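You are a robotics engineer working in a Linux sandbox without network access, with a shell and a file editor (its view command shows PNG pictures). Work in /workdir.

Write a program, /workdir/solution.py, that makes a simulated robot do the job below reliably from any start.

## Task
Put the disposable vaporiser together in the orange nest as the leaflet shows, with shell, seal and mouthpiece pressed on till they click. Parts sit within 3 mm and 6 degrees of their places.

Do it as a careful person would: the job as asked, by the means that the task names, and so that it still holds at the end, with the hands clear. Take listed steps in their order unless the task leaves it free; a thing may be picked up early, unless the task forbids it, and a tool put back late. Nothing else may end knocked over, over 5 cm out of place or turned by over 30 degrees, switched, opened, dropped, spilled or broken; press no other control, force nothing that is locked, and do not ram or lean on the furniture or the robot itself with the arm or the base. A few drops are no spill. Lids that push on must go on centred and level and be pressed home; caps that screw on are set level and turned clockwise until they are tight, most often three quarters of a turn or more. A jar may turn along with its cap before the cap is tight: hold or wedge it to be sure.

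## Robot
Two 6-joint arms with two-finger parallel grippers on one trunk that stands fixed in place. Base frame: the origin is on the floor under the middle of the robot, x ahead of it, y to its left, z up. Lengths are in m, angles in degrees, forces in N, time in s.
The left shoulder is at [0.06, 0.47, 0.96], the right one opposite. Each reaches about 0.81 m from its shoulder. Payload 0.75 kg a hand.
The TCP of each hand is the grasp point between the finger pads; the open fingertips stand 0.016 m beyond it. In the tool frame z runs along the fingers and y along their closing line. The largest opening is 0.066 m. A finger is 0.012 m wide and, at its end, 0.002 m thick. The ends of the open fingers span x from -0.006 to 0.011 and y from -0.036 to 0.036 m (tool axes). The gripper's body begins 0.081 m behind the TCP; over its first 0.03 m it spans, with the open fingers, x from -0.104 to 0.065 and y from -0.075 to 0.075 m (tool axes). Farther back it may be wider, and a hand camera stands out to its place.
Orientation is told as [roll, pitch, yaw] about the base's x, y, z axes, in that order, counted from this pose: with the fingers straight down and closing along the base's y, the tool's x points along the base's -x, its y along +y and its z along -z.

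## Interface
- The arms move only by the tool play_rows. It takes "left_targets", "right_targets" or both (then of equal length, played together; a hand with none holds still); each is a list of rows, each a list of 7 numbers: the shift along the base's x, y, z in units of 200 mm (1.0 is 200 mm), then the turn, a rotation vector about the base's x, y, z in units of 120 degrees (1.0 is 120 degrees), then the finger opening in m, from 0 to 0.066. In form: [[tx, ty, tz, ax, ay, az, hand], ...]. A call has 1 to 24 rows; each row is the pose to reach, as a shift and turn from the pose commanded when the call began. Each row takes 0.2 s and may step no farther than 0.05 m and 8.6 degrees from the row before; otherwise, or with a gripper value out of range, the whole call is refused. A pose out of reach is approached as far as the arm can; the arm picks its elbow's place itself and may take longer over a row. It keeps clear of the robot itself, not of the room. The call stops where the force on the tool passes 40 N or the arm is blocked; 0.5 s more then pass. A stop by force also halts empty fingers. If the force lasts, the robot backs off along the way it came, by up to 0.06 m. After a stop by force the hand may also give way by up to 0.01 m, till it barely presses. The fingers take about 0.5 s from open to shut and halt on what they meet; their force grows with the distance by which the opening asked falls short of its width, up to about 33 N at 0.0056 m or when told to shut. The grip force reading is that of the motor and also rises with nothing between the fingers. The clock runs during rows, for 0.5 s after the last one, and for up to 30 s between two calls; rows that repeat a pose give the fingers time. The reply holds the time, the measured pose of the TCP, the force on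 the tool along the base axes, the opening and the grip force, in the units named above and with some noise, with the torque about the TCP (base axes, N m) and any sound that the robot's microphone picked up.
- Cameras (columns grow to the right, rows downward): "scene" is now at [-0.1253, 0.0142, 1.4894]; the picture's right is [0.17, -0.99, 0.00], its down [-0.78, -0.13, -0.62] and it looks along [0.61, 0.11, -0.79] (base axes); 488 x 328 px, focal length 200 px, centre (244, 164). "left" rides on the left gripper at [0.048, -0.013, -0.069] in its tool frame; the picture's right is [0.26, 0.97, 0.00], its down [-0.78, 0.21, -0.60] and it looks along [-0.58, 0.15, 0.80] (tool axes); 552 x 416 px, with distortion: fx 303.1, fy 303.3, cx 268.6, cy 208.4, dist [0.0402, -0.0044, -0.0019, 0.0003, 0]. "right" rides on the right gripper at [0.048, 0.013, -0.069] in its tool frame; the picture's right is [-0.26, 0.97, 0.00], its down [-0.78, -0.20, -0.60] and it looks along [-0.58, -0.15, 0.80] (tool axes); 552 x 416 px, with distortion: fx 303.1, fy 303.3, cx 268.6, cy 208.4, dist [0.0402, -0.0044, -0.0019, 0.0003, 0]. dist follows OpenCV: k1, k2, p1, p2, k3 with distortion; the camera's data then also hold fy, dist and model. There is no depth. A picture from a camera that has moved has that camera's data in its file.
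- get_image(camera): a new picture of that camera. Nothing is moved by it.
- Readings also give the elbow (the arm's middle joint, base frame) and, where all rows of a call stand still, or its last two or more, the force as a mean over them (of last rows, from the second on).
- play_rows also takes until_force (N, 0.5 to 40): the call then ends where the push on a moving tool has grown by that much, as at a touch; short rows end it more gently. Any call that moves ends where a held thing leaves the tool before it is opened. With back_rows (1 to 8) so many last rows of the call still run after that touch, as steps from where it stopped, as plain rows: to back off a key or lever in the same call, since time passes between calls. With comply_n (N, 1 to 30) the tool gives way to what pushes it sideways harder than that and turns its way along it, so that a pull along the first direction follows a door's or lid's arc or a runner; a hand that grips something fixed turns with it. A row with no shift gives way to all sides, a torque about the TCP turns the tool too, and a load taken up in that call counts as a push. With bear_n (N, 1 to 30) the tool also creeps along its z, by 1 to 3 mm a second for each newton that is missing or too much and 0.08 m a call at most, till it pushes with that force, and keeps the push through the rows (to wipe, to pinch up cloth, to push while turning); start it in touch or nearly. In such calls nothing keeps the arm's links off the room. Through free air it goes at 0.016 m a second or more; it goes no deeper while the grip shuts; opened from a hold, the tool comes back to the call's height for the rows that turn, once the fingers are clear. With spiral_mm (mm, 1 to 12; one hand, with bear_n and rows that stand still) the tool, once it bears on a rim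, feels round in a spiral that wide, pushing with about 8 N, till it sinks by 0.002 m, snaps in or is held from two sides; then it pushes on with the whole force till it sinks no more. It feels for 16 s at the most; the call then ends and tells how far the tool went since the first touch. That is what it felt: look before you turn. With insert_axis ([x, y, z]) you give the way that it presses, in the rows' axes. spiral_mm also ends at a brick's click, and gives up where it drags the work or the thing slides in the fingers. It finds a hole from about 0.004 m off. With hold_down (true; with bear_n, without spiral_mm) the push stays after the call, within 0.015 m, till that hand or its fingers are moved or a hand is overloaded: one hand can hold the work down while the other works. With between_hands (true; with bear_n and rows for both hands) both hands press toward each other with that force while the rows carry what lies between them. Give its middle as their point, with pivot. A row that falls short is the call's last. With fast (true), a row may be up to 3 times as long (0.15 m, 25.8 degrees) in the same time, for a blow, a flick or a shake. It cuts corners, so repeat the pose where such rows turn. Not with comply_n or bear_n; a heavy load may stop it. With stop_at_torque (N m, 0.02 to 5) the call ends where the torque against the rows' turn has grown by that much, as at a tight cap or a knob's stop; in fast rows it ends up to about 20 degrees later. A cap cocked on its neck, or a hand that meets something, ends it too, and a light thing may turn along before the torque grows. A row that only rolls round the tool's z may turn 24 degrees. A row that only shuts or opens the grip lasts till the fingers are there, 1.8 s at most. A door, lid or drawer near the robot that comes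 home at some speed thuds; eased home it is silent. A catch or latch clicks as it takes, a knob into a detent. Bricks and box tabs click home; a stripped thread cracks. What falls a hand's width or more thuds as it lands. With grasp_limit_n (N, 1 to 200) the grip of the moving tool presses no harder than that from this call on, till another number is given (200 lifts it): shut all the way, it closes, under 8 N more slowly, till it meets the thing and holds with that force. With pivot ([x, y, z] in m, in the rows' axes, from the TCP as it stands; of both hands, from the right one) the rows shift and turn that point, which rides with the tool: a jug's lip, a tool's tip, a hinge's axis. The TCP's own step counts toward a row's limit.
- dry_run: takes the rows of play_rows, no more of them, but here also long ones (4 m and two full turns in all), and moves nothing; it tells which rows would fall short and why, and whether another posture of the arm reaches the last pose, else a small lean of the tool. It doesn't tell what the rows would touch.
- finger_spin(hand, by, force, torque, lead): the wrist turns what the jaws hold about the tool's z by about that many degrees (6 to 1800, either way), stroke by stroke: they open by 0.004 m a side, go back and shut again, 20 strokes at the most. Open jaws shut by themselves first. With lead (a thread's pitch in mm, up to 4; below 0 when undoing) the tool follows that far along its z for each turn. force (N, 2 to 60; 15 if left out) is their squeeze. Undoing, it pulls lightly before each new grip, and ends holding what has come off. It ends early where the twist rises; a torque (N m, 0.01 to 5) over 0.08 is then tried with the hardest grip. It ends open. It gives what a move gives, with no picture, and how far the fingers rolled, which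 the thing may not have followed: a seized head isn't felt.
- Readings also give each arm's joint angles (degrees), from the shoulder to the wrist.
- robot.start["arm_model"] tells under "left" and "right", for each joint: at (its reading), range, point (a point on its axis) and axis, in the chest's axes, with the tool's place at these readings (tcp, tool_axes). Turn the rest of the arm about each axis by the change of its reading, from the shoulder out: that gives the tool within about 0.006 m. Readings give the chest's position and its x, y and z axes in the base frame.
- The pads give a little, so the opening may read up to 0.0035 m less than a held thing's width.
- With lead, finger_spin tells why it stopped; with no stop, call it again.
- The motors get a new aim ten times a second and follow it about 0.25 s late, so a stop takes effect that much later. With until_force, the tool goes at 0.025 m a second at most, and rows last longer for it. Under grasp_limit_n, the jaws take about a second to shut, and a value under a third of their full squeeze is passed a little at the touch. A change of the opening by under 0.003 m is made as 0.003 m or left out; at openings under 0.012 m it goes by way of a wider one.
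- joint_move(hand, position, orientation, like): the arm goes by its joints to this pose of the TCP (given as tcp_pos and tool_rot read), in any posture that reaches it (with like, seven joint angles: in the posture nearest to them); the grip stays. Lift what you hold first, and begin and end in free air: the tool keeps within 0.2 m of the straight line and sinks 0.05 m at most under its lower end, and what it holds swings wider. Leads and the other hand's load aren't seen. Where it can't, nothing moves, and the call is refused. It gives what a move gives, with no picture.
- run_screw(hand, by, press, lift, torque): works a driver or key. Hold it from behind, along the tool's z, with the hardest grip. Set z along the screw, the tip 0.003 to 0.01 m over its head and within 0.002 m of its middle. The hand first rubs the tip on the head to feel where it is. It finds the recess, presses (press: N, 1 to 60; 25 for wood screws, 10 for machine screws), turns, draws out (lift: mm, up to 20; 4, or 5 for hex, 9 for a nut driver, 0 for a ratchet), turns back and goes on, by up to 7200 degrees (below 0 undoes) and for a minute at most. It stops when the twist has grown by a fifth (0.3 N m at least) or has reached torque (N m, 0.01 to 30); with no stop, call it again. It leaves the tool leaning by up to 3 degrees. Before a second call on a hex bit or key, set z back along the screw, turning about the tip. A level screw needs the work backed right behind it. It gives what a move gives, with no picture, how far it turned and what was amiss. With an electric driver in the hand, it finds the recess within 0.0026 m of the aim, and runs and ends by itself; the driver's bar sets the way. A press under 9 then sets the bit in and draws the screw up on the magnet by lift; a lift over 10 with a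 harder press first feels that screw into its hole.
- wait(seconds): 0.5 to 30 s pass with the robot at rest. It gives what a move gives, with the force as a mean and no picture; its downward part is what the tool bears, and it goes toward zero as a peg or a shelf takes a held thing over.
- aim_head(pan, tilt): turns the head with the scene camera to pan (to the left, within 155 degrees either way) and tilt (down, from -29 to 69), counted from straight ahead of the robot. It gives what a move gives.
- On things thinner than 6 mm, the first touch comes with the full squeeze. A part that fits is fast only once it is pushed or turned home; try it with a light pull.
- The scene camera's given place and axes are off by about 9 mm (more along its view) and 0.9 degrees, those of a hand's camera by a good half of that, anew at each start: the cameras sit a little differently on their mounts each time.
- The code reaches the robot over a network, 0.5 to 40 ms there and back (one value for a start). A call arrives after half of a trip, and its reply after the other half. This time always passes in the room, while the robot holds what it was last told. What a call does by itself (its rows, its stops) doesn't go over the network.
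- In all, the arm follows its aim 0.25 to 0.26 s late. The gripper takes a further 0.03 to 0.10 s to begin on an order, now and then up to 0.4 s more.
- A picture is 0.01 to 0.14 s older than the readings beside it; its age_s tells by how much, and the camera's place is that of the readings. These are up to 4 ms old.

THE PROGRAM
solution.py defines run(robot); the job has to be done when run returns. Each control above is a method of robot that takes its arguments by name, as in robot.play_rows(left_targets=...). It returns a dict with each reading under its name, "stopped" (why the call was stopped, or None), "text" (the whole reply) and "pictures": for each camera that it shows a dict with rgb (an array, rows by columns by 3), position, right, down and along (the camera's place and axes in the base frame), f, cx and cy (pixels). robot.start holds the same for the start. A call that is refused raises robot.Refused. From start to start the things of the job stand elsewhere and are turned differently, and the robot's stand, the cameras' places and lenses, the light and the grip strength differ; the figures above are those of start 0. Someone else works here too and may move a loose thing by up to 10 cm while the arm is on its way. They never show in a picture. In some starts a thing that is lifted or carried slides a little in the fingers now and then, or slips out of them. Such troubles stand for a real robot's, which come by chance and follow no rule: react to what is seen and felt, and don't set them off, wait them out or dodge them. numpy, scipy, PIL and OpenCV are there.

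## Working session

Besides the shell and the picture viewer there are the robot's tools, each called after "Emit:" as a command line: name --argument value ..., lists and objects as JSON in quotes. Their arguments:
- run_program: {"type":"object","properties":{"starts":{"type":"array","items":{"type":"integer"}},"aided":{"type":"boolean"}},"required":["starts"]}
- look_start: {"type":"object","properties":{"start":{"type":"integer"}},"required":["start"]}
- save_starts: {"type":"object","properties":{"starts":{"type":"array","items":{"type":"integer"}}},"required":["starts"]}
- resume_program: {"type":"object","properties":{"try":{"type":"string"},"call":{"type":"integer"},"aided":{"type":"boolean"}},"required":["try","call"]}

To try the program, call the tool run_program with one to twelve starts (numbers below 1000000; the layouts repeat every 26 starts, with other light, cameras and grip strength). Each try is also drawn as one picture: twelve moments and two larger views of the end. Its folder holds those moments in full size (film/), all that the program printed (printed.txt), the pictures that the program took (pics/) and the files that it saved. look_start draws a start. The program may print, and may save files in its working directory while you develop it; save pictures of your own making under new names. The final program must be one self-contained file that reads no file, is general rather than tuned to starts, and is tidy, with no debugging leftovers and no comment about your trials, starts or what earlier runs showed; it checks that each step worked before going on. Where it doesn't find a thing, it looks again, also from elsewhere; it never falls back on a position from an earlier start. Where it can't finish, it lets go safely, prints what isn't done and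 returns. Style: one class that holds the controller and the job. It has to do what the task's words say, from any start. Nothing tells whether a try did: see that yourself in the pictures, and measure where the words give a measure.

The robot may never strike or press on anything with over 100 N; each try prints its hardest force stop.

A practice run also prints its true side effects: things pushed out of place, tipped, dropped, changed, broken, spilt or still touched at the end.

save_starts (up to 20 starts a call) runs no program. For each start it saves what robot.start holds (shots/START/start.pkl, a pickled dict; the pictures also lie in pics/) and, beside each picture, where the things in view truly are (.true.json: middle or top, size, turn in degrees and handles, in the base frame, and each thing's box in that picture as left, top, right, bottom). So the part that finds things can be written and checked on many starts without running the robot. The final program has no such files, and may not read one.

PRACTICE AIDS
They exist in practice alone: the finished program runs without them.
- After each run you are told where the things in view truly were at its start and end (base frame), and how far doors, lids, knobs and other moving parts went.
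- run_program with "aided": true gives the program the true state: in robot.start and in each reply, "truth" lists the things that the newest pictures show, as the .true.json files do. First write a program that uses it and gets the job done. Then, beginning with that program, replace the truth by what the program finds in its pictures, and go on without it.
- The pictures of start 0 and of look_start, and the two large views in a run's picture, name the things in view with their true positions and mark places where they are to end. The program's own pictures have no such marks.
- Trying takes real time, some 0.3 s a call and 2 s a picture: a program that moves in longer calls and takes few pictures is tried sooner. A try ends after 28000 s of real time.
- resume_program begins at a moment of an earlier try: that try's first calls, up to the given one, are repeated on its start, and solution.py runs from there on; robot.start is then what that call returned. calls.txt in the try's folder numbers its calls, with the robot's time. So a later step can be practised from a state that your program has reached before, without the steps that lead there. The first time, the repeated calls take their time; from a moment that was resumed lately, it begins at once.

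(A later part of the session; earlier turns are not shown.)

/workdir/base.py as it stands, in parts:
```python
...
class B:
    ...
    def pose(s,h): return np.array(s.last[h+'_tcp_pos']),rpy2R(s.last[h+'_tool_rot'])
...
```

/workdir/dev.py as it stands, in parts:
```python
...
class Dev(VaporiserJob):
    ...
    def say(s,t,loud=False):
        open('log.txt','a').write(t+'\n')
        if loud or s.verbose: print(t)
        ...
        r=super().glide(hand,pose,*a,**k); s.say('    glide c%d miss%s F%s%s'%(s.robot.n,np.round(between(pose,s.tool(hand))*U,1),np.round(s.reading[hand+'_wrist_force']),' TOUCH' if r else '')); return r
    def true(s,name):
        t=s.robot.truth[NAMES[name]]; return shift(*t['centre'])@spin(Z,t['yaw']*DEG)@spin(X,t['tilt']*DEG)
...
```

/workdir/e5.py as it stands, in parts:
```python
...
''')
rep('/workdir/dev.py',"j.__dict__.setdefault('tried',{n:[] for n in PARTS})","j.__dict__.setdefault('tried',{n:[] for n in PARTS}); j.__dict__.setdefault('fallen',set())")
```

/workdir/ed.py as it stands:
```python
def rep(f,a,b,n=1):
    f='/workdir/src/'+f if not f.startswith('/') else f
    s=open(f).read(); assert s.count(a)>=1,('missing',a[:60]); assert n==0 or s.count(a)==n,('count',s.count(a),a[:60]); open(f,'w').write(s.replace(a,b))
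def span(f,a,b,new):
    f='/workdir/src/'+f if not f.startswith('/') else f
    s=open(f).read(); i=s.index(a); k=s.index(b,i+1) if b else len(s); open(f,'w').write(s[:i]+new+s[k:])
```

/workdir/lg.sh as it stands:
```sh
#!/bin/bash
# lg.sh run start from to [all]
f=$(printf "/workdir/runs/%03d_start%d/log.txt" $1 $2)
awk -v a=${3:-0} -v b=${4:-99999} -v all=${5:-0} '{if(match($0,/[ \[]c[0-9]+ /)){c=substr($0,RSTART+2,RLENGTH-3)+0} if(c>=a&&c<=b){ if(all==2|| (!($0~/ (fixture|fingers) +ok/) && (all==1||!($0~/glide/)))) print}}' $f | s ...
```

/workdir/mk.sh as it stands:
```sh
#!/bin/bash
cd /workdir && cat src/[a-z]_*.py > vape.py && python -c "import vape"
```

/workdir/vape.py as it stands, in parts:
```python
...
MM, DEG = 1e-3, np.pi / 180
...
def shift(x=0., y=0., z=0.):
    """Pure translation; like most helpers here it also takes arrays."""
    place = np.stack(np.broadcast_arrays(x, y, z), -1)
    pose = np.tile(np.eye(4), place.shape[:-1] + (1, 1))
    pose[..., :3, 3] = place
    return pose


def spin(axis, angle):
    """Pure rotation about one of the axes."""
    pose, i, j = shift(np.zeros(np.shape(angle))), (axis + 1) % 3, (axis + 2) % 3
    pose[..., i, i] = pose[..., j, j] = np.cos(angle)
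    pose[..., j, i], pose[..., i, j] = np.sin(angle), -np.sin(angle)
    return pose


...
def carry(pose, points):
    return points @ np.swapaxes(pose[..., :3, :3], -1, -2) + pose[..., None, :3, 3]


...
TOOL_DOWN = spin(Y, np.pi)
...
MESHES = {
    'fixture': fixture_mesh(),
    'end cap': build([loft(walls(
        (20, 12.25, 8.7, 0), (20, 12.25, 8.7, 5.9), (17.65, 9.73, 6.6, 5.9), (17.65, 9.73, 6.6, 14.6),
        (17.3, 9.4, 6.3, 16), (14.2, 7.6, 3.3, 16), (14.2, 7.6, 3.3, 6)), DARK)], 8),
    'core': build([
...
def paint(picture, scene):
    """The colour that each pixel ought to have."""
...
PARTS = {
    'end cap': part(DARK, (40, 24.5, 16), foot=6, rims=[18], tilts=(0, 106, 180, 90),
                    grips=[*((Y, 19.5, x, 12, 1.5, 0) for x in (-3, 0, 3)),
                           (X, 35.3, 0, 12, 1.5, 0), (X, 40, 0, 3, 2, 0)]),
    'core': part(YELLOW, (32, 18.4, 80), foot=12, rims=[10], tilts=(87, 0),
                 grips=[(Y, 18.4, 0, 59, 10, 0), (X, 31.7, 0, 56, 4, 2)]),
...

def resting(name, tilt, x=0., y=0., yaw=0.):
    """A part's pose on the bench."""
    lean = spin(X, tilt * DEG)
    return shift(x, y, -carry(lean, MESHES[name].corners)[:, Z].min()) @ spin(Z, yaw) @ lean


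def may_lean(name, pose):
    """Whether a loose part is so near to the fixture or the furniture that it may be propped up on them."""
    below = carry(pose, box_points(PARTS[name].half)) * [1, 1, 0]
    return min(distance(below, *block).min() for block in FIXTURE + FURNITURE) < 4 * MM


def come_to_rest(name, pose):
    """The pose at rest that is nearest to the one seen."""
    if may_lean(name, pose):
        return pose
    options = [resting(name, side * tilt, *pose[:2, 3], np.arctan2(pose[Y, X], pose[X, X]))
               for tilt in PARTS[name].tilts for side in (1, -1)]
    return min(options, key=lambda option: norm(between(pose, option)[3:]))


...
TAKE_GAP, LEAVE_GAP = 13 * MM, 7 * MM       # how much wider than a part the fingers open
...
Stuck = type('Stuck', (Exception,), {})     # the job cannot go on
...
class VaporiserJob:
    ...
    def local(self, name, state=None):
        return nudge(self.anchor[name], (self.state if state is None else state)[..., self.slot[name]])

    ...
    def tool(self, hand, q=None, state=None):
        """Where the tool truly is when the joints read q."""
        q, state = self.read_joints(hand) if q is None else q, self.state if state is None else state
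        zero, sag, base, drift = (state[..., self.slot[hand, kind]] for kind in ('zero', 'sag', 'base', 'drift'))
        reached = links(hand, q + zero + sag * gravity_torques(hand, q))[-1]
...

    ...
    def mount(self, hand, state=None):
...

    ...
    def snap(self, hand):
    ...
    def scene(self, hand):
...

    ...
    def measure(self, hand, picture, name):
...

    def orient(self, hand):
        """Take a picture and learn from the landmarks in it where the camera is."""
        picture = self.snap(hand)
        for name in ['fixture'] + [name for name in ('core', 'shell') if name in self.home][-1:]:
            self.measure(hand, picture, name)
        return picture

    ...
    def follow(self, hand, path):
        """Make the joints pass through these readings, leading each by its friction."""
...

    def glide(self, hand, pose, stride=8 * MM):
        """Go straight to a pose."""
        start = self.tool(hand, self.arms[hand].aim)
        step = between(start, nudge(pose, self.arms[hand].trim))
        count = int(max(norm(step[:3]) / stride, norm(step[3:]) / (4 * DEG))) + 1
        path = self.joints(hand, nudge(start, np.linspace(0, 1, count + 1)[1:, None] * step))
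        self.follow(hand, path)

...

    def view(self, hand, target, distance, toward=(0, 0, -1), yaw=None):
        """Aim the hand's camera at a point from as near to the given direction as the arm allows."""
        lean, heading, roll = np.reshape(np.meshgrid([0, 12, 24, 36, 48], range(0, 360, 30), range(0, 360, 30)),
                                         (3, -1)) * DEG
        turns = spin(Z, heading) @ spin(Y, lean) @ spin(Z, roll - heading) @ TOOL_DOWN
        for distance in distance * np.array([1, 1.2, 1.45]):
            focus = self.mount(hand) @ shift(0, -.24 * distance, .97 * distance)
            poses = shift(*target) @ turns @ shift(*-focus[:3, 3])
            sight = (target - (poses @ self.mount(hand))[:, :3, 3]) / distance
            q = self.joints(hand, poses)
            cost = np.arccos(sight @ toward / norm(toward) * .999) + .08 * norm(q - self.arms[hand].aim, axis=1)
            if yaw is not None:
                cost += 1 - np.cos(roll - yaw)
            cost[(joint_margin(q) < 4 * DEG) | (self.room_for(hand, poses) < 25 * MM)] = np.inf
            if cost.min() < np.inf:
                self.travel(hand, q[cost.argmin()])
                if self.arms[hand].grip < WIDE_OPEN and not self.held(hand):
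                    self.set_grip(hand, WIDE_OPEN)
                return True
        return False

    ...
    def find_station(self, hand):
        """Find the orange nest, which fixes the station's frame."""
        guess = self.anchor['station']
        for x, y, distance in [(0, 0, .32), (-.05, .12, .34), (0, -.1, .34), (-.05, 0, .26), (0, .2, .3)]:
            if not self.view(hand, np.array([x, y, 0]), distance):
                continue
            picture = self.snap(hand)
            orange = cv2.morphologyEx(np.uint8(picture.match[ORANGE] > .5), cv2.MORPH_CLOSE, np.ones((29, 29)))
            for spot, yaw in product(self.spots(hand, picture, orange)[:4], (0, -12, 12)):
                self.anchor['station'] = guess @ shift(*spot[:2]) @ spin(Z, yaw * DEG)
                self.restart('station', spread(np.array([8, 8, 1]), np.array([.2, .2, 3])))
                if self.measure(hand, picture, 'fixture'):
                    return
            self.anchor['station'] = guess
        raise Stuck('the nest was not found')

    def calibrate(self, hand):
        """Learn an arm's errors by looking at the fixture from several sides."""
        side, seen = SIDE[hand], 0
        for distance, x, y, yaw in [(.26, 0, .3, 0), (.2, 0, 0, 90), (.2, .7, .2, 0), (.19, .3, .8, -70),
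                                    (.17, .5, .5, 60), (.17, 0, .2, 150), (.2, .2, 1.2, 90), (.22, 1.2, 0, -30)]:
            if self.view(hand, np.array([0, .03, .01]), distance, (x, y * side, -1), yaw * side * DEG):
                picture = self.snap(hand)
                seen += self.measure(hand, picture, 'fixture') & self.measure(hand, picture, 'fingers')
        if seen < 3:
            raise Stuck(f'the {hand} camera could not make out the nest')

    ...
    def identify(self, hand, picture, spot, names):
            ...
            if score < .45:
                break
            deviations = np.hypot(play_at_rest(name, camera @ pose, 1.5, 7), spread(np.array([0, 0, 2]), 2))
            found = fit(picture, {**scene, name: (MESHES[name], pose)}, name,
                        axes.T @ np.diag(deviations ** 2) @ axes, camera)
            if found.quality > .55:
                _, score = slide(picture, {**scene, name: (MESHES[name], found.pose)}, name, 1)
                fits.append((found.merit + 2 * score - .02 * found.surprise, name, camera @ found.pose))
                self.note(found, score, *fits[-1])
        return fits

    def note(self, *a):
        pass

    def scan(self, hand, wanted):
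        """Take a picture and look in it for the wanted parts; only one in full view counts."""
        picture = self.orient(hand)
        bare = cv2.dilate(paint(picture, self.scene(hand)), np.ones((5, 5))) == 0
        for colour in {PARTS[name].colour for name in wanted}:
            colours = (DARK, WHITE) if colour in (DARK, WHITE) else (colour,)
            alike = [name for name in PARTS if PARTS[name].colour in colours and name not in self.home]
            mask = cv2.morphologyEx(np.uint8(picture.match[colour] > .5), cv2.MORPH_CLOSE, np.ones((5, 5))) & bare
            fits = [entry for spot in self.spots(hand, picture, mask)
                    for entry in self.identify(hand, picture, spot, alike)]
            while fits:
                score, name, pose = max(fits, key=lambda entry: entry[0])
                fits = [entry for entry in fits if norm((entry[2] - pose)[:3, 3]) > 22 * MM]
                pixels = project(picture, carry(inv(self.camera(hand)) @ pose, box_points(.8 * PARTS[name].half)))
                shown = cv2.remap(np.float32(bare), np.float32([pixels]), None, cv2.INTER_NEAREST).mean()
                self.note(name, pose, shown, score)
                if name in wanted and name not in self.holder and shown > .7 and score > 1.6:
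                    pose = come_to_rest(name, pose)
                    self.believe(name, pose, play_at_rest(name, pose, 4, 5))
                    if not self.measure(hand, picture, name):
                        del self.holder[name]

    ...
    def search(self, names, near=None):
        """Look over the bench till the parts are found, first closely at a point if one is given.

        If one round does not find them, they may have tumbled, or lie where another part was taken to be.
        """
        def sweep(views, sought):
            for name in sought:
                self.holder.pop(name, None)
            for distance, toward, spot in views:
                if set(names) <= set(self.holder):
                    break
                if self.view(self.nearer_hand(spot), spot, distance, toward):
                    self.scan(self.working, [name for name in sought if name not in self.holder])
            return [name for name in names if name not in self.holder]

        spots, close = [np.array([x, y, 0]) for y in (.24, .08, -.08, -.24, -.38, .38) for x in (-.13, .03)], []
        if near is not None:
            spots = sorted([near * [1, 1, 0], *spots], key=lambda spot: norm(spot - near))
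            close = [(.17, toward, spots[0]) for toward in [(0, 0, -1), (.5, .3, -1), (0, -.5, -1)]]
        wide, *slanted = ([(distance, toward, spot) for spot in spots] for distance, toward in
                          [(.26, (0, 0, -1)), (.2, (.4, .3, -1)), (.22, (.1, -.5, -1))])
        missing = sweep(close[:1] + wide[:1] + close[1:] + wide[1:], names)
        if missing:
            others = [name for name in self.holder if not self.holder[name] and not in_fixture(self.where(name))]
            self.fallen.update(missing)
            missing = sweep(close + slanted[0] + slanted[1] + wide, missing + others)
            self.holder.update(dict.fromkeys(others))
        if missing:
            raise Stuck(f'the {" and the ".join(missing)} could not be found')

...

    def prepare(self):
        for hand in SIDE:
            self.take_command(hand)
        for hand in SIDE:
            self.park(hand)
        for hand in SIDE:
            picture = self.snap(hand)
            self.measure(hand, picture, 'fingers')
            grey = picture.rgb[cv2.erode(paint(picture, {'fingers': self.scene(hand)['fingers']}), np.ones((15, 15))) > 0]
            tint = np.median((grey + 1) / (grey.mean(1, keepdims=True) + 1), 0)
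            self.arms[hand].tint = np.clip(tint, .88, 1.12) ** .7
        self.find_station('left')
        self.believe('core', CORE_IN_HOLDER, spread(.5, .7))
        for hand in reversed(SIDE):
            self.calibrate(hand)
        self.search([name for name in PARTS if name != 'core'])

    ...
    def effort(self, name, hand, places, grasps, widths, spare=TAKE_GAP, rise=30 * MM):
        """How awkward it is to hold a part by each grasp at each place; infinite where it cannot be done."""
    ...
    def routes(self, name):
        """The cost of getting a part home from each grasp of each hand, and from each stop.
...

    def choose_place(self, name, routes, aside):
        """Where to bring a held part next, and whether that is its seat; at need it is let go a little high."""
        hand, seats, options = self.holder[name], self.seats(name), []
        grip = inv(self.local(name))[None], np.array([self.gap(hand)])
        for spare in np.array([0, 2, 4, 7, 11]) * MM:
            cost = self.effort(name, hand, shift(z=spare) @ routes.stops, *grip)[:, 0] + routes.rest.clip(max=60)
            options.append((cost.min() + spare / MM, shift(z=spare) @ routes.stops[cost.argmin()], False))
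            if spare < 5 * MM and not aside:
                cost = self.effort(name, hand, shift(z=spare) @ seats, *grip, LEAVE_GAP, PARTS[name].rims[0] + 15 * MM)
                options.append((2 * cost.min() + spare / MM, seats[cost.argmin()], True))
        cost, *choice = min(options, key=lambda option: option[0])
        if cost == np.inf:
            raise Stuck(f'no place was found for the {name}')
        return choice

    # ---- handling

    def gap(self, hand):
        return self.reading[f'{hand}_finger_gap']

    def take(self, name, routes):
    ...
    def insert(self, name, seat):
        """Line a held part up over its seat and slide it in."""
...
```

```bash
cd /workdir; ./lg.sh 27 24 85 165 1 | cut -c1-200
```

```text
 pic29 c85 l end cap ok n117 q0.71 m0.47 s2.5 [-0.4 0 -0.2 0.2 -1.1 0.3] || n117 q0.71 m0.47 s2.3 [-0.4 -0.1 -0.1 0 -1.2 0.5] ERR [0.4 -0.1 -0.] y0 t0
 glide c86 miss[-0.4 0.1 -0.3 0.1 -0.2 -0.3] F[1 0 2.]
 pic30 c87 l end cap ok n101 q0.78 m0.51 s3.0 [-0.2 -0.6 0.9 -0.2 0 -0.2] || n101 q0.78 m0.50 s2.4 [-0.2 -0.6 0.9 -0.2 0 -0.3] ERR [0.6 -0.2 -0.5] y0 t1
 glide c88 miss[0 0 0.2 0 -0.1 -0.2] F[-6 2 2.]
 pic31 c89 l end cap ok n112 q0.60 m0.48 s1.8 [-0.1 0 0.2 -0.4 0.5 0.1] || n112 q0.62 m0.48 s1.7 [-0.1 0 0.3 -0.4 0.5 0.1] ERR [0.7 -0.2 -0.7] y0 t0
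 glide c90 miss[1.5 0.6 -0.2 0 -0.1 -0.] F[-6 3 0.]
 glide c91 miss[-0.1 0.3 0.2 0 0.3 0.3] F[6 -1 -2.]
 glide c93 miss[-0.2 0.9 0 0.1 0.2 0.1] F[-1 0 -4.]
 pic32 c94 l end cap ok n82 q0.85 m0.59 s2.1 [0.1 -0.2 -0.6 -0.7 -2.3 -1.2] || n82 q0.87 m0.60 s0.9 [0.1 -0.1 -0.8 -1.4 -2.6 -1.2] ERR [0.3 0.2 -1.2] y0 t2
PUT_DOWN end cap c94 t265 pic32 left at [52.3 156.2 37.8] tilt3
 pic33 c97 l end cap ok n76 q0.45 m0.18 s3.3 [-0.7 -0.2 0.2 0 -0.1 -0.6] || *n74 q0.78 m0.48 s2.9 [-0.6 -2.1 5.6 -2 5.7 1.2] ERR [-0.5 -0.5 0.4] y0 t3
HITCH c97 pic33 the end cap has slid in the fingers
PUT_DOWN end cap c97 t276 pic33 left at [-116.5 139.5 28.4] tilt6
 pic34 c99 l end cap ok n76 q1.00 m0.51 s0.9 [0 0 -0.1 -0.3 0.3 0.2] || n74 q1.00 m0.51 s0.3 [0 0 -0.3 -0.6 0.5 0.5] ERR [-0.5 0.3 1.2] y1 t-3
 glide c100 miss[-1.5 0.6 -0.5 0.1 -0.3 -0.1] F[1 -1 2.]
 glide c101 miss[-2.2 0.8 -0.3 0.2 0 -0.] F[-2 0 2.]
 glide c102 miss[0.2 0.3 0.6 0.1 -0.1 -0.1] F[-4 1 2.]
 glide c103 miss[0.8 -0.1 0.7 -0.2 -0.1 0.1] F[-3 2 3.]
 glide c104 miss[1.2 0.1 2.5 -0.2 -0.3 0.2] F[-1 2 8.]
LET_GO end cap c104 t291 pic34 left at [-78.7 260 9.4] tilt0
 glide c106 miss[1.2 -0.6 0.8 0 -0.1 0.2] F[0 0 -4.]
LOCATE end cap c106 t294 pic34 None at [-80 260 8.] tilt0
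SEARCH c106 t294 pic34 
 pic36 c111 l end cap ok n77 q1.00 m0.69 s0.3 [0 0.1 -0.2 0 0 -0.] ERR [-0.9 0.5 0.] y-1 t0
TAKE end cap c111 t302 pic36 None at [-78.9 259.5 8.] tilt0
 grasp left lean0 w20 q[22 17 127 5 36 0.]
 pic37 c114 l end cap ok n128 q0.93 m0.69 s3.0 [0.1 0.8 -1.1 1.1 0 -0.6] || n128 q0.94 m0.69 s2.9 [0.1 0.8 -1.1 1 0.1 -0.6] ERR [-0.8 0.4 0.3] y-0 t1
 glide c115 miss[0.4 -0.5 -1.2 0.1 -0.1 -0.1] F[0 -1 2.]
 pic38 c116 l end cap ok n131 q0.85 m0.63 s1.9 [0 0.3 -0.6 0.5 -0.1 -0.1] || n129 q0.84 m0.64 s1.8 [0 0.3 -0.7 0.6 -0.1 -0.2] ERR [-0.8 0.4 0.4] y-0 t1
 glide c117 miss[-1.2 1 -0.5 -0.2 0.2 0.1] F[-2 1 2.]
 pic39 c118 l end cap ok n116 q0.71 m0.58 s2.1 [-0.2 -0.2 -0.7 0.5 0 0.1] || n133 q0.75 m0.60 s1.6 [-0.2 -0.2 -0.8 0.6 0 0.1] ERR [-1 0.3 0.6] y-0 t1
 glide c119 miss[-0.3 -0.8 0.1 -0.1 -0.3 0.1] F[-4 3 3.]
 glide c121 miss[-0.5 0.5 1.9 0 -0.1 -0.] F[-1 1 -4.]
 pic40 c122 l end cap ok n81 q0.81 m0.51 s2.4 [-0.6 0.8 1.9 -0.3 -1.6 -0.] || n84 q0.94 m0.51 s1.3 [-0.7 1 2.1 7.2 0.4 0.7] ERR [-0.3 -0.3 -0.4] y-1 t1
INSERT end cap c122 t323 pic40 left at [-78.3 257.7 39.6] tilt2
 pic41 c125 l end cap ok n72 q0.79 m0.46 s1.5 [0.1 -0.1 -0.3 -0.3 0.2 -0.2] || n70 q0.74 m0.48 s0.5 [0.1 0 -0.2 -3.8 -0.9 -0.7] ERR [-0.3 0.5 0.2] y-1 t-1
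PASS_RIM end cap c125 t332 pic41 left at [-1.3 0.5 50.2] tilt0
 glide c126 miss[-1.4 0.2 -0.7 -0.1 -0.2 -0.1] F[1 -1 2.]
 pic42 c127 l end cap ok n76 q0.51 m0.42 s1.0 [0 0 -0.2 0 0.2 -0.1] ERR [-0.2 0.3 0.5] y-1 t-1
 glide c128 miss[-1.2 0.3 -0.7 0 -0.1 0.1] F[-7 6 1.]
 glide c129 miss[0 0.4 -0.2 0 -0.1 -0.] F[-6 6 -1.]
 glide c130 miss[-0.8 2.1 -2.5 0.3 0.5 -0.] F[-6 5 2.]
 glide c131 miss[-0.6 0.6 -1.2 0.4 0.3 -0.1] F[-6 5 2.]
 glide c132 miss[0.1 -0.2 -0.4 0 0 -0.2] F[-1 0 4.]
 glide c133 miss[0 0.1 -1 0.1 0 -0.1] F[-2 2 1.]
 glide c134 miss[0.3 -0.1 -1 0.1 0 -0.] F[-1 1 2.]
 glide c135 miss[0.1 -0.3 0.5 0 0.1 -0.] F[0 0 3.]
 glide c136 miss[-0.2 0 -1.6 0.1 0.2 0.] F[-1 3 2.]
 glide c137 miss[-0.1 -0.2 1 0.1 0.2 0.] F[-5 4 6.]
 glide c138 miss[0.2 -0.4 3.8 0.2 -0.1 -0.2] F[-3 3 11.]
LET_GO end cap c138 t349 pic42 left at [0.2 -0.3 14.8] tilt0
 glide c140 miss[0.7 -0.9 -0.7 -0.1 -0.2 -0.1] F[1 0 -3.]
LOCATE end cap c140 t352 pic42 None at [0 0 14.] tilt0
 pic43 c143 l end cap ok n82 q0.72 m0.49 s3.3 [-0.3 0.2 -0.7 2 -0.6 -0.1] || *n85 q0.89 m0.53 s1.6 [-0.4 0.7 -4.2 4.3 -1.2 -0.6] ERR [-2.6 -0.2 3.3] y0 t4
TAKE end cap c143 t357 pic43 None at [-2.6 -0.2 17.3] tilt4
 grasp left lean4 w20 q[44 50 63 8 71 132.]
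 pic44 c147 l end cap ok n84 q0.11 m0.24 s1.7 [0.1 -0.4 0.2 -0.5 0.5 -0.5] || *n45 q0.82 m0.60 s3.0 [-3.5 -3.7 5.7 1 -4.3 -2.4] ERR [0.2 1.2 -3.7] y-0 t1
HITCH c147 pic44 the end cap is not where it was
LOCATE end cap c147 t370 pic44 None at [0.2 1.2 10.3] tilt1
 pic45 c150 l end cap ok n64 q0.95 m0.47 s5.6 [-2.1 2.1 -1.7 1.1 -1.2 -0.8] || n87 q0.75 m0.48 s2.7 [-1.7 2.1 -6.4 6.3 2.2 -0.] ERR [0.7 -0.2 -0.8] y-1 t2
CK core call 150 clock 376
LOCATE core c150 t376 pic45 None at [-10 130 46.] tilt0
 pic46 c152 l core ok n184 q0.83 m0.64 s1.5 [0 0.3 -0.8 -0.2 -0.4 0.3] || n181 q0.84 m0.66 s0.4 [0 0.4 -1.5 0.6 -1.1 0.6] ERR [-0.4 -0.3 0.3] y-0 t0
TAKE core c152 t382 pic46 None at [-10.4 129.7 46.3] tilt0
 grasp left lean0 w18 q[34 28 95 4 57 -57.]
 pic47 c156 l core ok n131 q0.95 m0.76 s1.7 [0.4 -0.5 0 0.2 0.1 -0.4] || n131 q0.96 m0.76 s0.3 [0.5 -0.7 -1.1 1.1 0.9 -1.1] ERR [-0.2 0.1 0.] y-0 t0
 glide c157 miss[-0.4 0.6 -0.3 -0.1 -0.1 0.] F[1 -1 2.]
 pic48 c158 l core ok n174 q0.97 m0.72 s0.8 [-0.1 0.1 0 0.2 -0.2 0.1] || n167 q0.97 m0.72 s0.1 [-0.1 0.1 0 0.2 -0.3 0.2] ERR [-0.2 0 0.1] y-0 t1
 glide c159 miss[-0.7 0.5 -0.1 0 0.1 -0.3] F[1 0 1.]
 pic49 c160 l core ok n172 q0.91 m0.62 s1.2 [0 0.1 0.1 -0.4 0.1 0.] || n179 q0.89 m0.63 s0.1 [-0.1 0.1 0.1 -0.5 -0.1 -0.1] ERR [-0.1 0 0.1] y-0 t0
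 glide c161 miss[-0.6 -0.1 0 0.1 0.1 0.1] F[1 -1 2.]
 glide c163 miss[-1.1 0.5 -0.7 0.1 -0.1 0.3] F[1 0 -4.]
 pic50 c164 l core ok n188 q0.83 m0.55 s0.8 [0.2 0.1 0.1 -0.5 0.6 0.8] || n188 q0.82 m0.55 s0.5 [0.2 0.1 0.2 -0.5 0.5 0.8] ERR [-0.5 0.3 0.5] y-0 t0
INSERT core c164 t402 pic50 left at [-11.5 130.3 75.5] tilt1
```

```bash
cd /workdir; ./lg.sh 27 23 250 300 0 | cut -c1-200
```

```text
 pic59 c252 l shell ok n176 q0.93 m0.67 s5.2 [0.8 -1.3 -0.2 -0.1 0.2 -0.3] || n177 q0.95 m0.68 s0.6 [0.8 -1.4 -0.2 0 1.1 -0.6] ERR [-0.7 0.5 1.1] y0 t0
CK seal call 252 clock 535
LOCATE seal c252 t535 pic59 None at [-79.1 122.5 10.8] tilt0
SEARCH c252 t535 pic59 
 pic60 c255 l seal ok n149 q1.00 m0.79 s4.3 [0.3 0.3 -1.6 0.2 -0.9 -0.1] ERR [-0.5 -0.6 0.2] y-0 t1
TAKE seal c255 t544 pic60 None at [-79.5 122.4 11.2] tilt1
 grasp left lean1 w35 q[42 27 109 1 44 13.]
 pic61 c258 l seal ok n142 q0.80 m0.61 s2.7 [0.2 -0.5 -0.4 0.8 -0.1 -0.2] || n140 q0.79 m0.61 s2.1 [0.2 -0.5 -0.4 0.9 0 -0.2] ERR [-0.8 -0.5 0.1] y0 t0
 pic62 c260 l seal ok n149 q0.99 m0.68 s1.3 [-0.1 0 -0.2 0.4 -0.1 0.1] || n149 q0.99 m0.68 s1.1 [-0.1 0 -0.2 0.5 -0.1 0.1] ERR [-0.8 -0.5 0.1] y-0 t0
 pic63 c262 l seal ok n140 q0.94 m0.65 s1.3 [0.1 0.1 0 0.4 0 0.] || n140 q0.94 m0.65 s1.1 [0.1 0.1 0 0.5 0 0.] ERR [-0.7 -0.4 0.1] y-0 t1
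 pic64 c266 l seal ok n122 q0.89 m0.51 s1.9 [-0.5 -0.3 0.8 0.7 -2.4 0.1] || n122 q0.89 m0.52 s1.3 [-0.6 -0.3 0.6 0.9 -3.1 0.1] ERR [0.2 -0.7 -0.4] y-2 t3
INSERT seal c266 t564 pic64 left at [-80.8 123.3 41.6] tilt3
 [c267 play_rows] stopped in row 23 (left hand): the held thing left the tool; the commanded pose is now the measured one
HITCH c267 pic64 the left arm was stopped
CK shell call 269 clock 573
LOCATE shell c269 t573 pic64 None at [0 0 51.5] tilt0
 pic65 c274 l core ok n62 q0.98 m0.77 s5.1 [-1.4 0.4 -0.9 -0.3 0.3 0.2] ERR [-0.6 0.8 -0.3] y-0 t0
 pic65 c274 l shell ok n195 q0.81 m0.64 s2.0 [0.8 0 -0.8 0 0 -0.2] || n194 q0.81 m0.64 s0.2 [0.8 0 -0.9 -0.1 0.1 -0.3] ERR [-0.7 -0.6 0.4] y-1 t0
CK seal call 274 clock 589
LOCATE seal c274 t589 pic65 None at [-8.6 20.2 153.3] tilt1
SEARCH c274 t589 pic65 
 pic66 c276 l shell ok n52 q0.90 m0.64 s1.3 [0.1 0.1 0.5 -0.2 0.2 -0.1] ERR [0 0.1 0.] y-1 t0
 pic66 c276 l seal ok n119 q0.98 m0.76 s3.8 [-0.1 -0.5 -1.4 0 0.2 0.2] ERR [-0.6 0.7 0.4] y-1 t0
TAKE seal c276 t596 pic66 None at [-62.6 -5.3 11.4] tilt0
 grasp left lean20 w35 q[56 34 97 -20 35 50.]
 pic67 c281 l shell ok n175 q0.84 m0.58 s1.9 [-0.1 0.2 -0.7 0.1 0 -0.] ERR [-0.3 0.1 0.2] y-1 t0
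 pic67 c281 l seal ok n144 q0.91 m0.59 s2.1 [-0.3 -0.2 -0.5 0.2 0.1 -0.2] || n148 q0.90 m0.59 s0.9 [-0.3 -0.2 -0.7 0.2 0.2 -0.2] ERR [-1 0.5 0.4] y-1 t0
 pic68 c283 l fixture BAD n166 q0.54 m0.49 s1.7 [0.1 -0.1 0.5 -0.1 0 0.1]
 pic68 c283 l shell ok n222 q0.90 m0.60 s2.1 [-0.1 -0.2 0.4 -0.4 0 0.1] ERR [-0.3 0 0.1] y-1 t0
 pic68 c283 l seal ok n164 q0.96 m0.67 s0.9 [-0.1 -0.1 0.2 -0.2 -0.1 -0.1] || n165 q0.96 m0.68 s0.8 [-0.1 -0.1 0.2 -0.2 -0.1 -0.1] ERR [-0.9 0.4 0.3] y-1 t0
 pic69 c285 l fixture BAD n155 q0.54 m0.47 s1.2 [0.2 0.2 0 -0.1 0 0.1]
 pic69 c285 l shell ok n69 q0.72 m0.48 s1.1 [0 0.3 0.2 0 0 -0.] ERR [-0.3 0 0.1] y-1 t0
 pic69 c285 l seal ok n169 q0.92 m0.61 s1.9 [0 -0.1 0.5 -0.4 -0.1 -0.1] || n169 q0.92 m0.61 s1.5 [0 -0.1 0.7 -0.5 -0.1 -0.1] ERR [-0.8 0.4 0.1] y-1 t0
 pic70 c291 l shell ok n130 q0.94 m0.67 s1.7 [-0.1 0 -0.5 0 -0.1 -0.] ERR [-0.4 0 0.3] y-1 t0
 pic70 c291 l seal ok n141 q0.96 m0.58 s1.3 [-0.1 0.2 1.1 0.4 -0.6 -0.5] || n134 q0.98 m0.58 s0.5 [-0.1 0.2 1.1 0.4 -0.8 -0.5] ERR [0.9 0 -1.] y-0 t0
INSERT seal c291 t633 pic70 left at [-62.1 -5 42.] tilt1
 pic71 c293 l shell ok n207 q0.89 m0.59 s1.8 [-0.2 0.1 0 0.1 0.3 -0.3] ERR [-0.4 0 0.3] y-1 t0
 pic71 c293 l seal ok n105 q0.81 m0.57 s2.0 [0 0.1 -0.6 -0.1 0.3 -0.] || n95 q0.93 m0.58 s0.9 [-0.1 0.1 -2.3 1.2 0 0.2] ERR [0.6 0.6 0.2] y0 t-1
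PASS_RIM seal c293 t638 pic71 left at [-0.4 1.6 115.2] tilt0
 pic72 c295 l shell ok n202 q0.88 m0.56 s1.2 [-0.1 0 0 0.1 0.1 -0.2] ERR [-0.4 -0.1 0.3] y-0 t0
 pic72 c295 l seal ok n108 q0.78 m0.54 s1.7 [0 0 -0.4 0.1 0.1 0.1] || n110 q0.92 m0.59 s1.1 [-0.1 0.1 -2.4 1.7 -0.7 0.4] ERR [0.3 0.2 -0.2] y0 t-1
```

```bash
cd /workdir; rm -rf src_027; cp -r src src_027; cat > /tmp/e1.py <<'EOF'
import sys; sys.path.insert(0,'/workdir')
from ed import *
rep('f_find',"""                self.note(found, score, *fits[-1])
""","")
rep('f_find',"""    def note(self, *a):
        pass

""","")
rep('f_find',"""                self.note(name, pose, shown, score)
""","")
rep('f_find',"""            grey = picture.rgb[cv2.erode(paint(picture, {'fingers': self.scene(hand)['fingers']}), np.ones((15, 15))) > 0]
            tint = np.median((grey + 1) / (grey.mean(1, keepdims=True) + 1), 0)
            self.arms[hand].tint = np.clip(tint, .88, 1.12) ** .7
""","")
rep('f_find',"""            picture = self.snap(hand)
            self.measure(hand, picture, 'fingers')
        self.find_station""","""            self.balance_colours(hand)
        self.find_station""")
rep('f_find',"""    def prepare(self):
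""","""    def balance_colours(self, hand):
        \"\"\"Take a camera's colour cast from the grey of its fingers.\"\"\"
        picture = self.snap(hand)
        self.measure(hand, picture, 'fingers')
        fingers = paint(picture, {'fingers': self.scene(hand)['fingers']})
        grey = picture.rgb[cv2.erode(fingers, np.ones((15, 15))) > 0]
        tint = np.median((grey + 1) / (grey.mean(1, keepdims=True) + 1), 0)
        self.arms[hand].tint = np.clip(tint, .88, 1.12) ** .7

    def prepare(self):
        \"\"\"Get to know the arms and the cameras, and find the nest and the parts.\"\"\"
""")
rep('f_find',"for x, y, distance in [(0, 0, .32)","for x, y, standoff in [(0, 0, .32)")
rep('f_find',"np.array([x, y, 0]), distance)","np.array([x, y, 0]), standoff)")
rep('f_find',"for distance, x, y, yaw in [(.26","for standoff, x, y, yaw in [(.26")
rep('f_find',"np.array([0, .03, .01]), distance,","np.array([0, .03, .01]), standoff,")
rep('f_find',"for distance, toward, spot in views","for standoff, toward, spot in views")
rep('f_find',"spot, distance, toward):","spot, standoff, toward):")
rep('f_find',"([(distance, toward, spot) for spot in spots] for distance, toward in","([(standoff, toward, spot) for spot in spots] for standoff, toward in")
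rep('e_job',"def view(self, hand, target, distance,","def view(self, hand, target, standoff,")
rep('e_job',"""        for distance in distance * np.array([1, 1.2, 1.45]):
            focus = self.mount(hand) @ shift(0, -.24 * distance, .97 * distance)
""","""        for away in standoff * np.array([1, 1.2, 1.45]):
            focus = self.mount(hand) @ shift(0, -.24 * away, .97 * away)
""")
rep('e_job',"[:, :3, 3]) / distance","[:, :3, 3]) / away")
rep('e_job',"""    def glide(self, hand, pose, stride=8 * MM):""","""    def glide(self, hand, pose):""")
rep('e_job',"norm(step[:3]) / stride","norm(step[:3]) / (8 * MM)")
EOF
python /tmp/e1.py; cat ed.py; ./mk.sh; awk 'length>120' vape.py; grep -n "note" *.py | grep -v vape | head
```

```text
def rep(f,a,b,n=1):
    f='/workdir/src/'+f if not f.startswith('/') else f
    s=open(f).read(); assert s.count(a)>=1,('missing',a[:60]); assert n==0 or s.count(a)==n,('count',s.count(a),a[:60]); open(f,'w').write(s.replace(a,b))
def span(f,a,b,new):
    f='/workdir/src/'+f if not f.startswith('/') else f
    s=open(f).read(); i=s.index(a); k=s.index(b,i+1) if b else len(s); open(f,'w').write(s[:i]+new+s[k:])
            grey = picture.rgb[cv2.erode(paint(picture, {'fingers': self.scene(hand)['fingers']}), np.ones((15, 15))) > 0]
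bs2.py:9:    def note(*a):
bs2.py:14:    j.note=note; j.measure0=j.measure; j.believe=lambda *a:j.holder.setdefault(a[0],None); m=j.measure
dev.py:26:    def __init__(s,r): s.r=r; s.start=r.start; s.Refused=getattr(r,'Refused',Exception); s.shot=None; s.truth={}; s.n=0; s.note(r.start)
dev.py:27:    def note(s,rep):
dev.py:33:            rep=f(**kw); s.n+=1; s.note(rep)
e1.py:21:        """After a hitch, note a part that has left the fingers and get a halted arm clear."""
e3.py:28:                self.note(found, score, *fits[-1])
e3.py:31:    def note(self, *a):
e3.py:49:                self.note(name, pose, shown, score)
e4.py:119:        """After a hitch, get a halted arm clear and note a part that has left the fingers."""Traceback (most recent call last):
  File "/tmp/e1.py", line 3, in <module>
    rep('f_find',"""                self.note(found, score, *fits[-1])
    ~~~^^^^^^^^^^^^^^^^^^^^^^^^^^^^^^^^^^^^^^^^^^^^^^^^^^^^^^^^^^^^^^^
    ""","")
    ^^^^^^^
  File "/workdir/ed.py", line 3, in rep
    s=open(f).read(); assert s.count(a)>=1,('missing',a[:60]); assert n==0 or s.count(a)==n,('count',s.count(a),a[:60]); open(f,'w').write(s.replace(a,b))
      ~~~~^^^
FileNotFoundError: [Errno 2] No such file or directory: '/workdir/src/f_find'
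```

```bash
cd /workdir; cat tf.py; cat shim.py; cat sm.py
```

```text
# offline planner test on fallen / moved parts
from tp import *
from multiprocessing import Pool
def sim(j,n):
    o=''
    for it in range(6):
        r=j.routes(n); h,g,w=j.choose_grasp(n,r); P=j.where(n); j.tried[n].append((h,g))
        o+=' %s%.0f'%(h[0].upper(),lean(P@g)); j.believe(n,inv(g),ON_BENCH,h); j.reading={h+'_finger_gap':w}
        P,home=j.choose_place(n,r,False); o+='>%.0f'%lean(P@g)
        if home: return o+' ok w%.0f'%(w*1e3)
        P=come_to_rest(n,P); j.believe(n,P,ON_BENCH); o+='[t%.0f]'%np.degrees(np.arccos(P[2,2].clip(-1,1)))
    return o+' LOOP'
def one(a):
    seed,n,tilt=a; R=np.random.default_rng(seed); s=int(R.integers(26)); j=mk(s)
    for m in PARTS:
        if m==n: break
        j.believe(m,PARTS[m].seat,ON_BENCH); j.home.append(m)
    if n not in j.holder: return ''
    P0=j.where(n)
    for _ in range(999):
        if tilt is None: a=R.uniform(0,7); P=shift(*(R.uniform(.05,.1)*np.array([np.cos(a),np.sin(a)])))@P0
        else: P=resting(n,tilt,R.uniform(-.16,.04),R.uniform(-.22,.22),R.uniform(0,7))
        pts=carry(P,np.array(list(product(*[np.linspace(-h,h,7) for h in PARTS[n].half]))))
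        if min(distance(pts,*b).min() for b in j.obstacles(n))>.002 and P[0,3]>-.185: break
    j.believe(n,P,ON_BENCH)
    if tilt is not None: j.fallen.add(n)
    t=time.time()
    try: o=sim(j,n)
    except Stuck as e: o=' STUCK '+str(e)[:12]
    return 'seed%d s%d %s t%s at %s yaw%.0f:%s %.0fs'%(seed,s,n[:5],tilt,np.round(P[:2,3]*1e3),np.degrees(np.arctan2(P[1,0],P[0,0])),o,time.time()-t)
if __name__=='__main__':
    N=int(sys.argv[2]); names=sys.argv[3].split(',') if len(sys.argv)>3 else list(PARTS)
    jobs=[(n,t) for n in names for t in (PARTS[n].tilts if sys.argv[1]=='fall' else [None]*(n!='core'))]
    for o in Pool(2).imap(one,[(100*k+i,*a) for k,a in enumerate(jobs) for i in range(N)]): print(o,flush=True)
import sys
sys.path.insert(0,'/workdir')
from dev import *
def run(robot):
    j=(DropDev if open('/workdir/mode.txt').read().startswith('drop') else Dev)(robot)
    try: j.run()
    except Exception:
        import traceback; print(traceback.format_exc()[-500:])
    j.save()
import sys,re,glob
for d in sorted(glob.glob('/workdir/runs/%03d_*'%int(sys.argv[1])),key=lambda d:int(d.split('start')[1])):
    L=open(d+'/log.txt').read().split('\n'); o=''; part=None; out=[]
    for l in L:
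        if l.startswith('CK '): o+='\n    '[:0]+' |'+l.split()[1][:4]+':'
        elif l.startswith('TAKE'): o+='T'
        elif l.startswith('PUT_DOWN'): o+='d'
        elif l.startswith('INSERT'): o+='I'
        elif l.startswith('PASS_RIM'): o+='('
        elif l.startswith('LET_GO'): o+='L'
        elif l.startswith('PRESS'): o+='P'
        elif l.startswith('SEARCH'): o+='s'
        elif l.startswith('HITCH'): o+='H'
        elif 'CIRCLE' in l: o+='o' if 'CIRCLE2' in l else 'O'
        elif 'heard:' in l: o+='<'+' '.join(re.findall(r'heard: (\w+)',l))+'>'
        elif 'left the tool' in l: o+='<drop>'
        elif re.match(r'  pic\d+',l) and not re.search('fixture|fingers',l) and part is not None or re.match(r'  pic\d+',l) and 'BAD' in l and 0:
            pass
        if re.match(r'  pic\d+',l) and '|' in o:
            n=l.split()[3]; cur=o.rsplit('|',1)[1][:3]
            if n[:3]==cur[:3]: o+='x' if 'BAD' in l else '*' if '*' in l else '.'
            elif 'BAD' in l and n=='fixture': o+='!'
    F=[max(abs(float(x)) for x in m.split()) for m in re.findall(r' F\[([^\]]*)\]','\n'.join(L))]
    print(d.split('_')[1][5:].rjust(3),o,'maxF%.0f'%max(F or [0]))
```

```bash
cd /workdir; sed -i "s#f='/workdir/src/'+f if not f.startswith('/') else f#f=('/workdir/src/'+f.replace('.py','')+'.py') if not f.startswith('/') else f#" ed.py; python /tmp/e1.py; cat > /tmp/e2.py <<'EOF'
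import sys; sys.path.insert(0,'/workdir')
from ed import *
span('d_station','def resting(','def may_lean(','''def yaw_of(pose):
    return np.arctan2(pose[Y, X], pose[X, X])


def on_bench(name, turn, x, y):
    """The pose of a part that is turned in this way and touches the bench."""
    return shift(x, y, -carry(turn, MESHES[name].corners)[:, Z].min()) @ turn


def resting(name, tilt, x=0., y=0., yaw=0.):
    return on_bench(name, spin(Z, yaw) @ spin(X, tilt * DEG), x, y)


''')
rep('d_station',"np.arctan2(pose[Y, X], pose[X, X]))\n               for","yaw_of(pose))\n               for")
rep('d_station',"""    options = [resting(name, side * tilt, *pose[:2, 3], yaw_of(pose))
               for tilt in PARTS[name].tilts for side in (1, -1)]""","""    options = [resting(name, side * tilt, *pose[:2, 3], yaw_of(pose)) for tilt in PARTS[name].tilts for side in (1, -1)]""")
span('g_plan','    def choose_place(',None,'''    def choose_place(self, name, routes, aside):
        """Where to bring a held part next, and whether that is its seat.

        At need it is let go a little high, and as a last resort it is set down just as it hangs in the fingers.
        """
        hand, seats, held, options = self.holder[name], self.seats(name), self.local(name), []
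        grip, hanging = (inv(held)[None], np.array([self.gap(hand)])), TOOL_DOWN @ shift(*-held[:3, 3]) @ held
        anyhow = [on_bench(name, spin(Z, yaw_of(stop)) @ hanging, *stop[:2, 3]) for stop in routes.stops]
        stops, rest = np.vstack([routes.stops, anyhow]), np.r_[routes.rest.clip(max=60), np.full(len(anyhow), 90)]
        for spare in np.array([0, 2, 4, 7, 11]) * MM:
            cost = self.effort(name, hand, shift(z=spare) @ stops, *grip)[:, 0] + rest
            options.append((cost.min() + spare / MM, shift(z=spare) @ stops[cost.argmin()], False))
            if spare < 5 * MM and not aside:
                cost = self.effort(name, hand, shift(z=spare) @ seats, *grip, LEAVE_GAP, PARTS[name].rims[0] + 15 * MM)
                options.append((2 * cost.min() + spare / MM, seats[cost.argmin()], True))
        cost, *choice = min(options, key=lambda option: option[0])
        if cost == np.inf:
            raise Stuck(f'no place was found for the {name}')
        return choice
''')
rep('/workdir/dev.py',"    def true(s,name):","""    def follow(s,hand,path):
        n=s.held(hand)
        if n and len(path)>6:
            z=(s.tool(hand,np.array(path))@s.local(n))[:,2,3]*1e3
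            if z.max()>max(z[0],z[-1])+8: s.say('  CARRY %s z %.0f %.0f %.0f rows%d'%(n,z[0],z.max(),z[-1],len(path)))
        return super().follow(hand,path)
    def true(s,name):""")
EOF
python /tmp/e2.py; ./mk.sh; awk 'length>120' vape.py; export OMP_NUM_THREADS=1 OPENBLAS_NUM_THREADS=1; python tf.py fall 1 | cut -c1-110; echo drop > mode.txt
```

```text
seed0 s22 end c t0 at [-106. -202.] yaw7: R10>15[t0] L10>10 ok w20 11s
seed100 s19 end c t106 at [22. 83.] yaw76: L6>6[t106] L36>45[t0] L0>0 ok w20 22s
seed200 s0 end c t180 at [ -27. -207.] yaw71: R30>44[t106] L36>45[t0] L10>10 ok w20 19s
seed300 s1 end c t90 at [ -56. -174.] yaw2: R30>35[t0] L0>0 ok w20 13s
seed400 s20 core t87 at [-38. 210.] yaw153: L37>50 ok w32 1s
seed500 s17 core t0 at [-66. 141.] yaw125: L10>10 ok w18 1s
seed600 s7 shell t90 at [-159.  139.] yaw-6: L40>50 ok w40 2s
seed700 s6 shell t0 at [-109.  188.] yaw-177: L0>0 ok w40 1s
seed800 s1 shell t180 at [-157.  -13.] yaw-68: STUCK no way was f 2s
seed900 s15 seal t0 at [-151.  179.] yaw65: L0>0 ok w35 5s
seed1000 s5 seal t90 at [ -54. -136.] yaw113: R10>55[t0] L0>0 ok w35 15s
seed1100 s12 seal t180 at [-115.  101.] yaw2: R50>40[t90] L30>35[t0] L0>0 ok w35 22s
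seed1200 s18 seal t139 at [-142.   81.] yaw74: L19>30[t90] R30>35[t0] L0>0 ok w35 23s
seed1300 s13 mouth t113 at [-141.  180.] yaw27: L3>3[t113] L53>60 ok w40 5s
seed1400 s2 mouth t0 at [  40. -217.] yaw41: R50>50 ok w23 2s
seed1500 s2 mouth t90 at [-143.  -20.] yaw-119: L10>13[t113] L53>60 ok w40 4s
```

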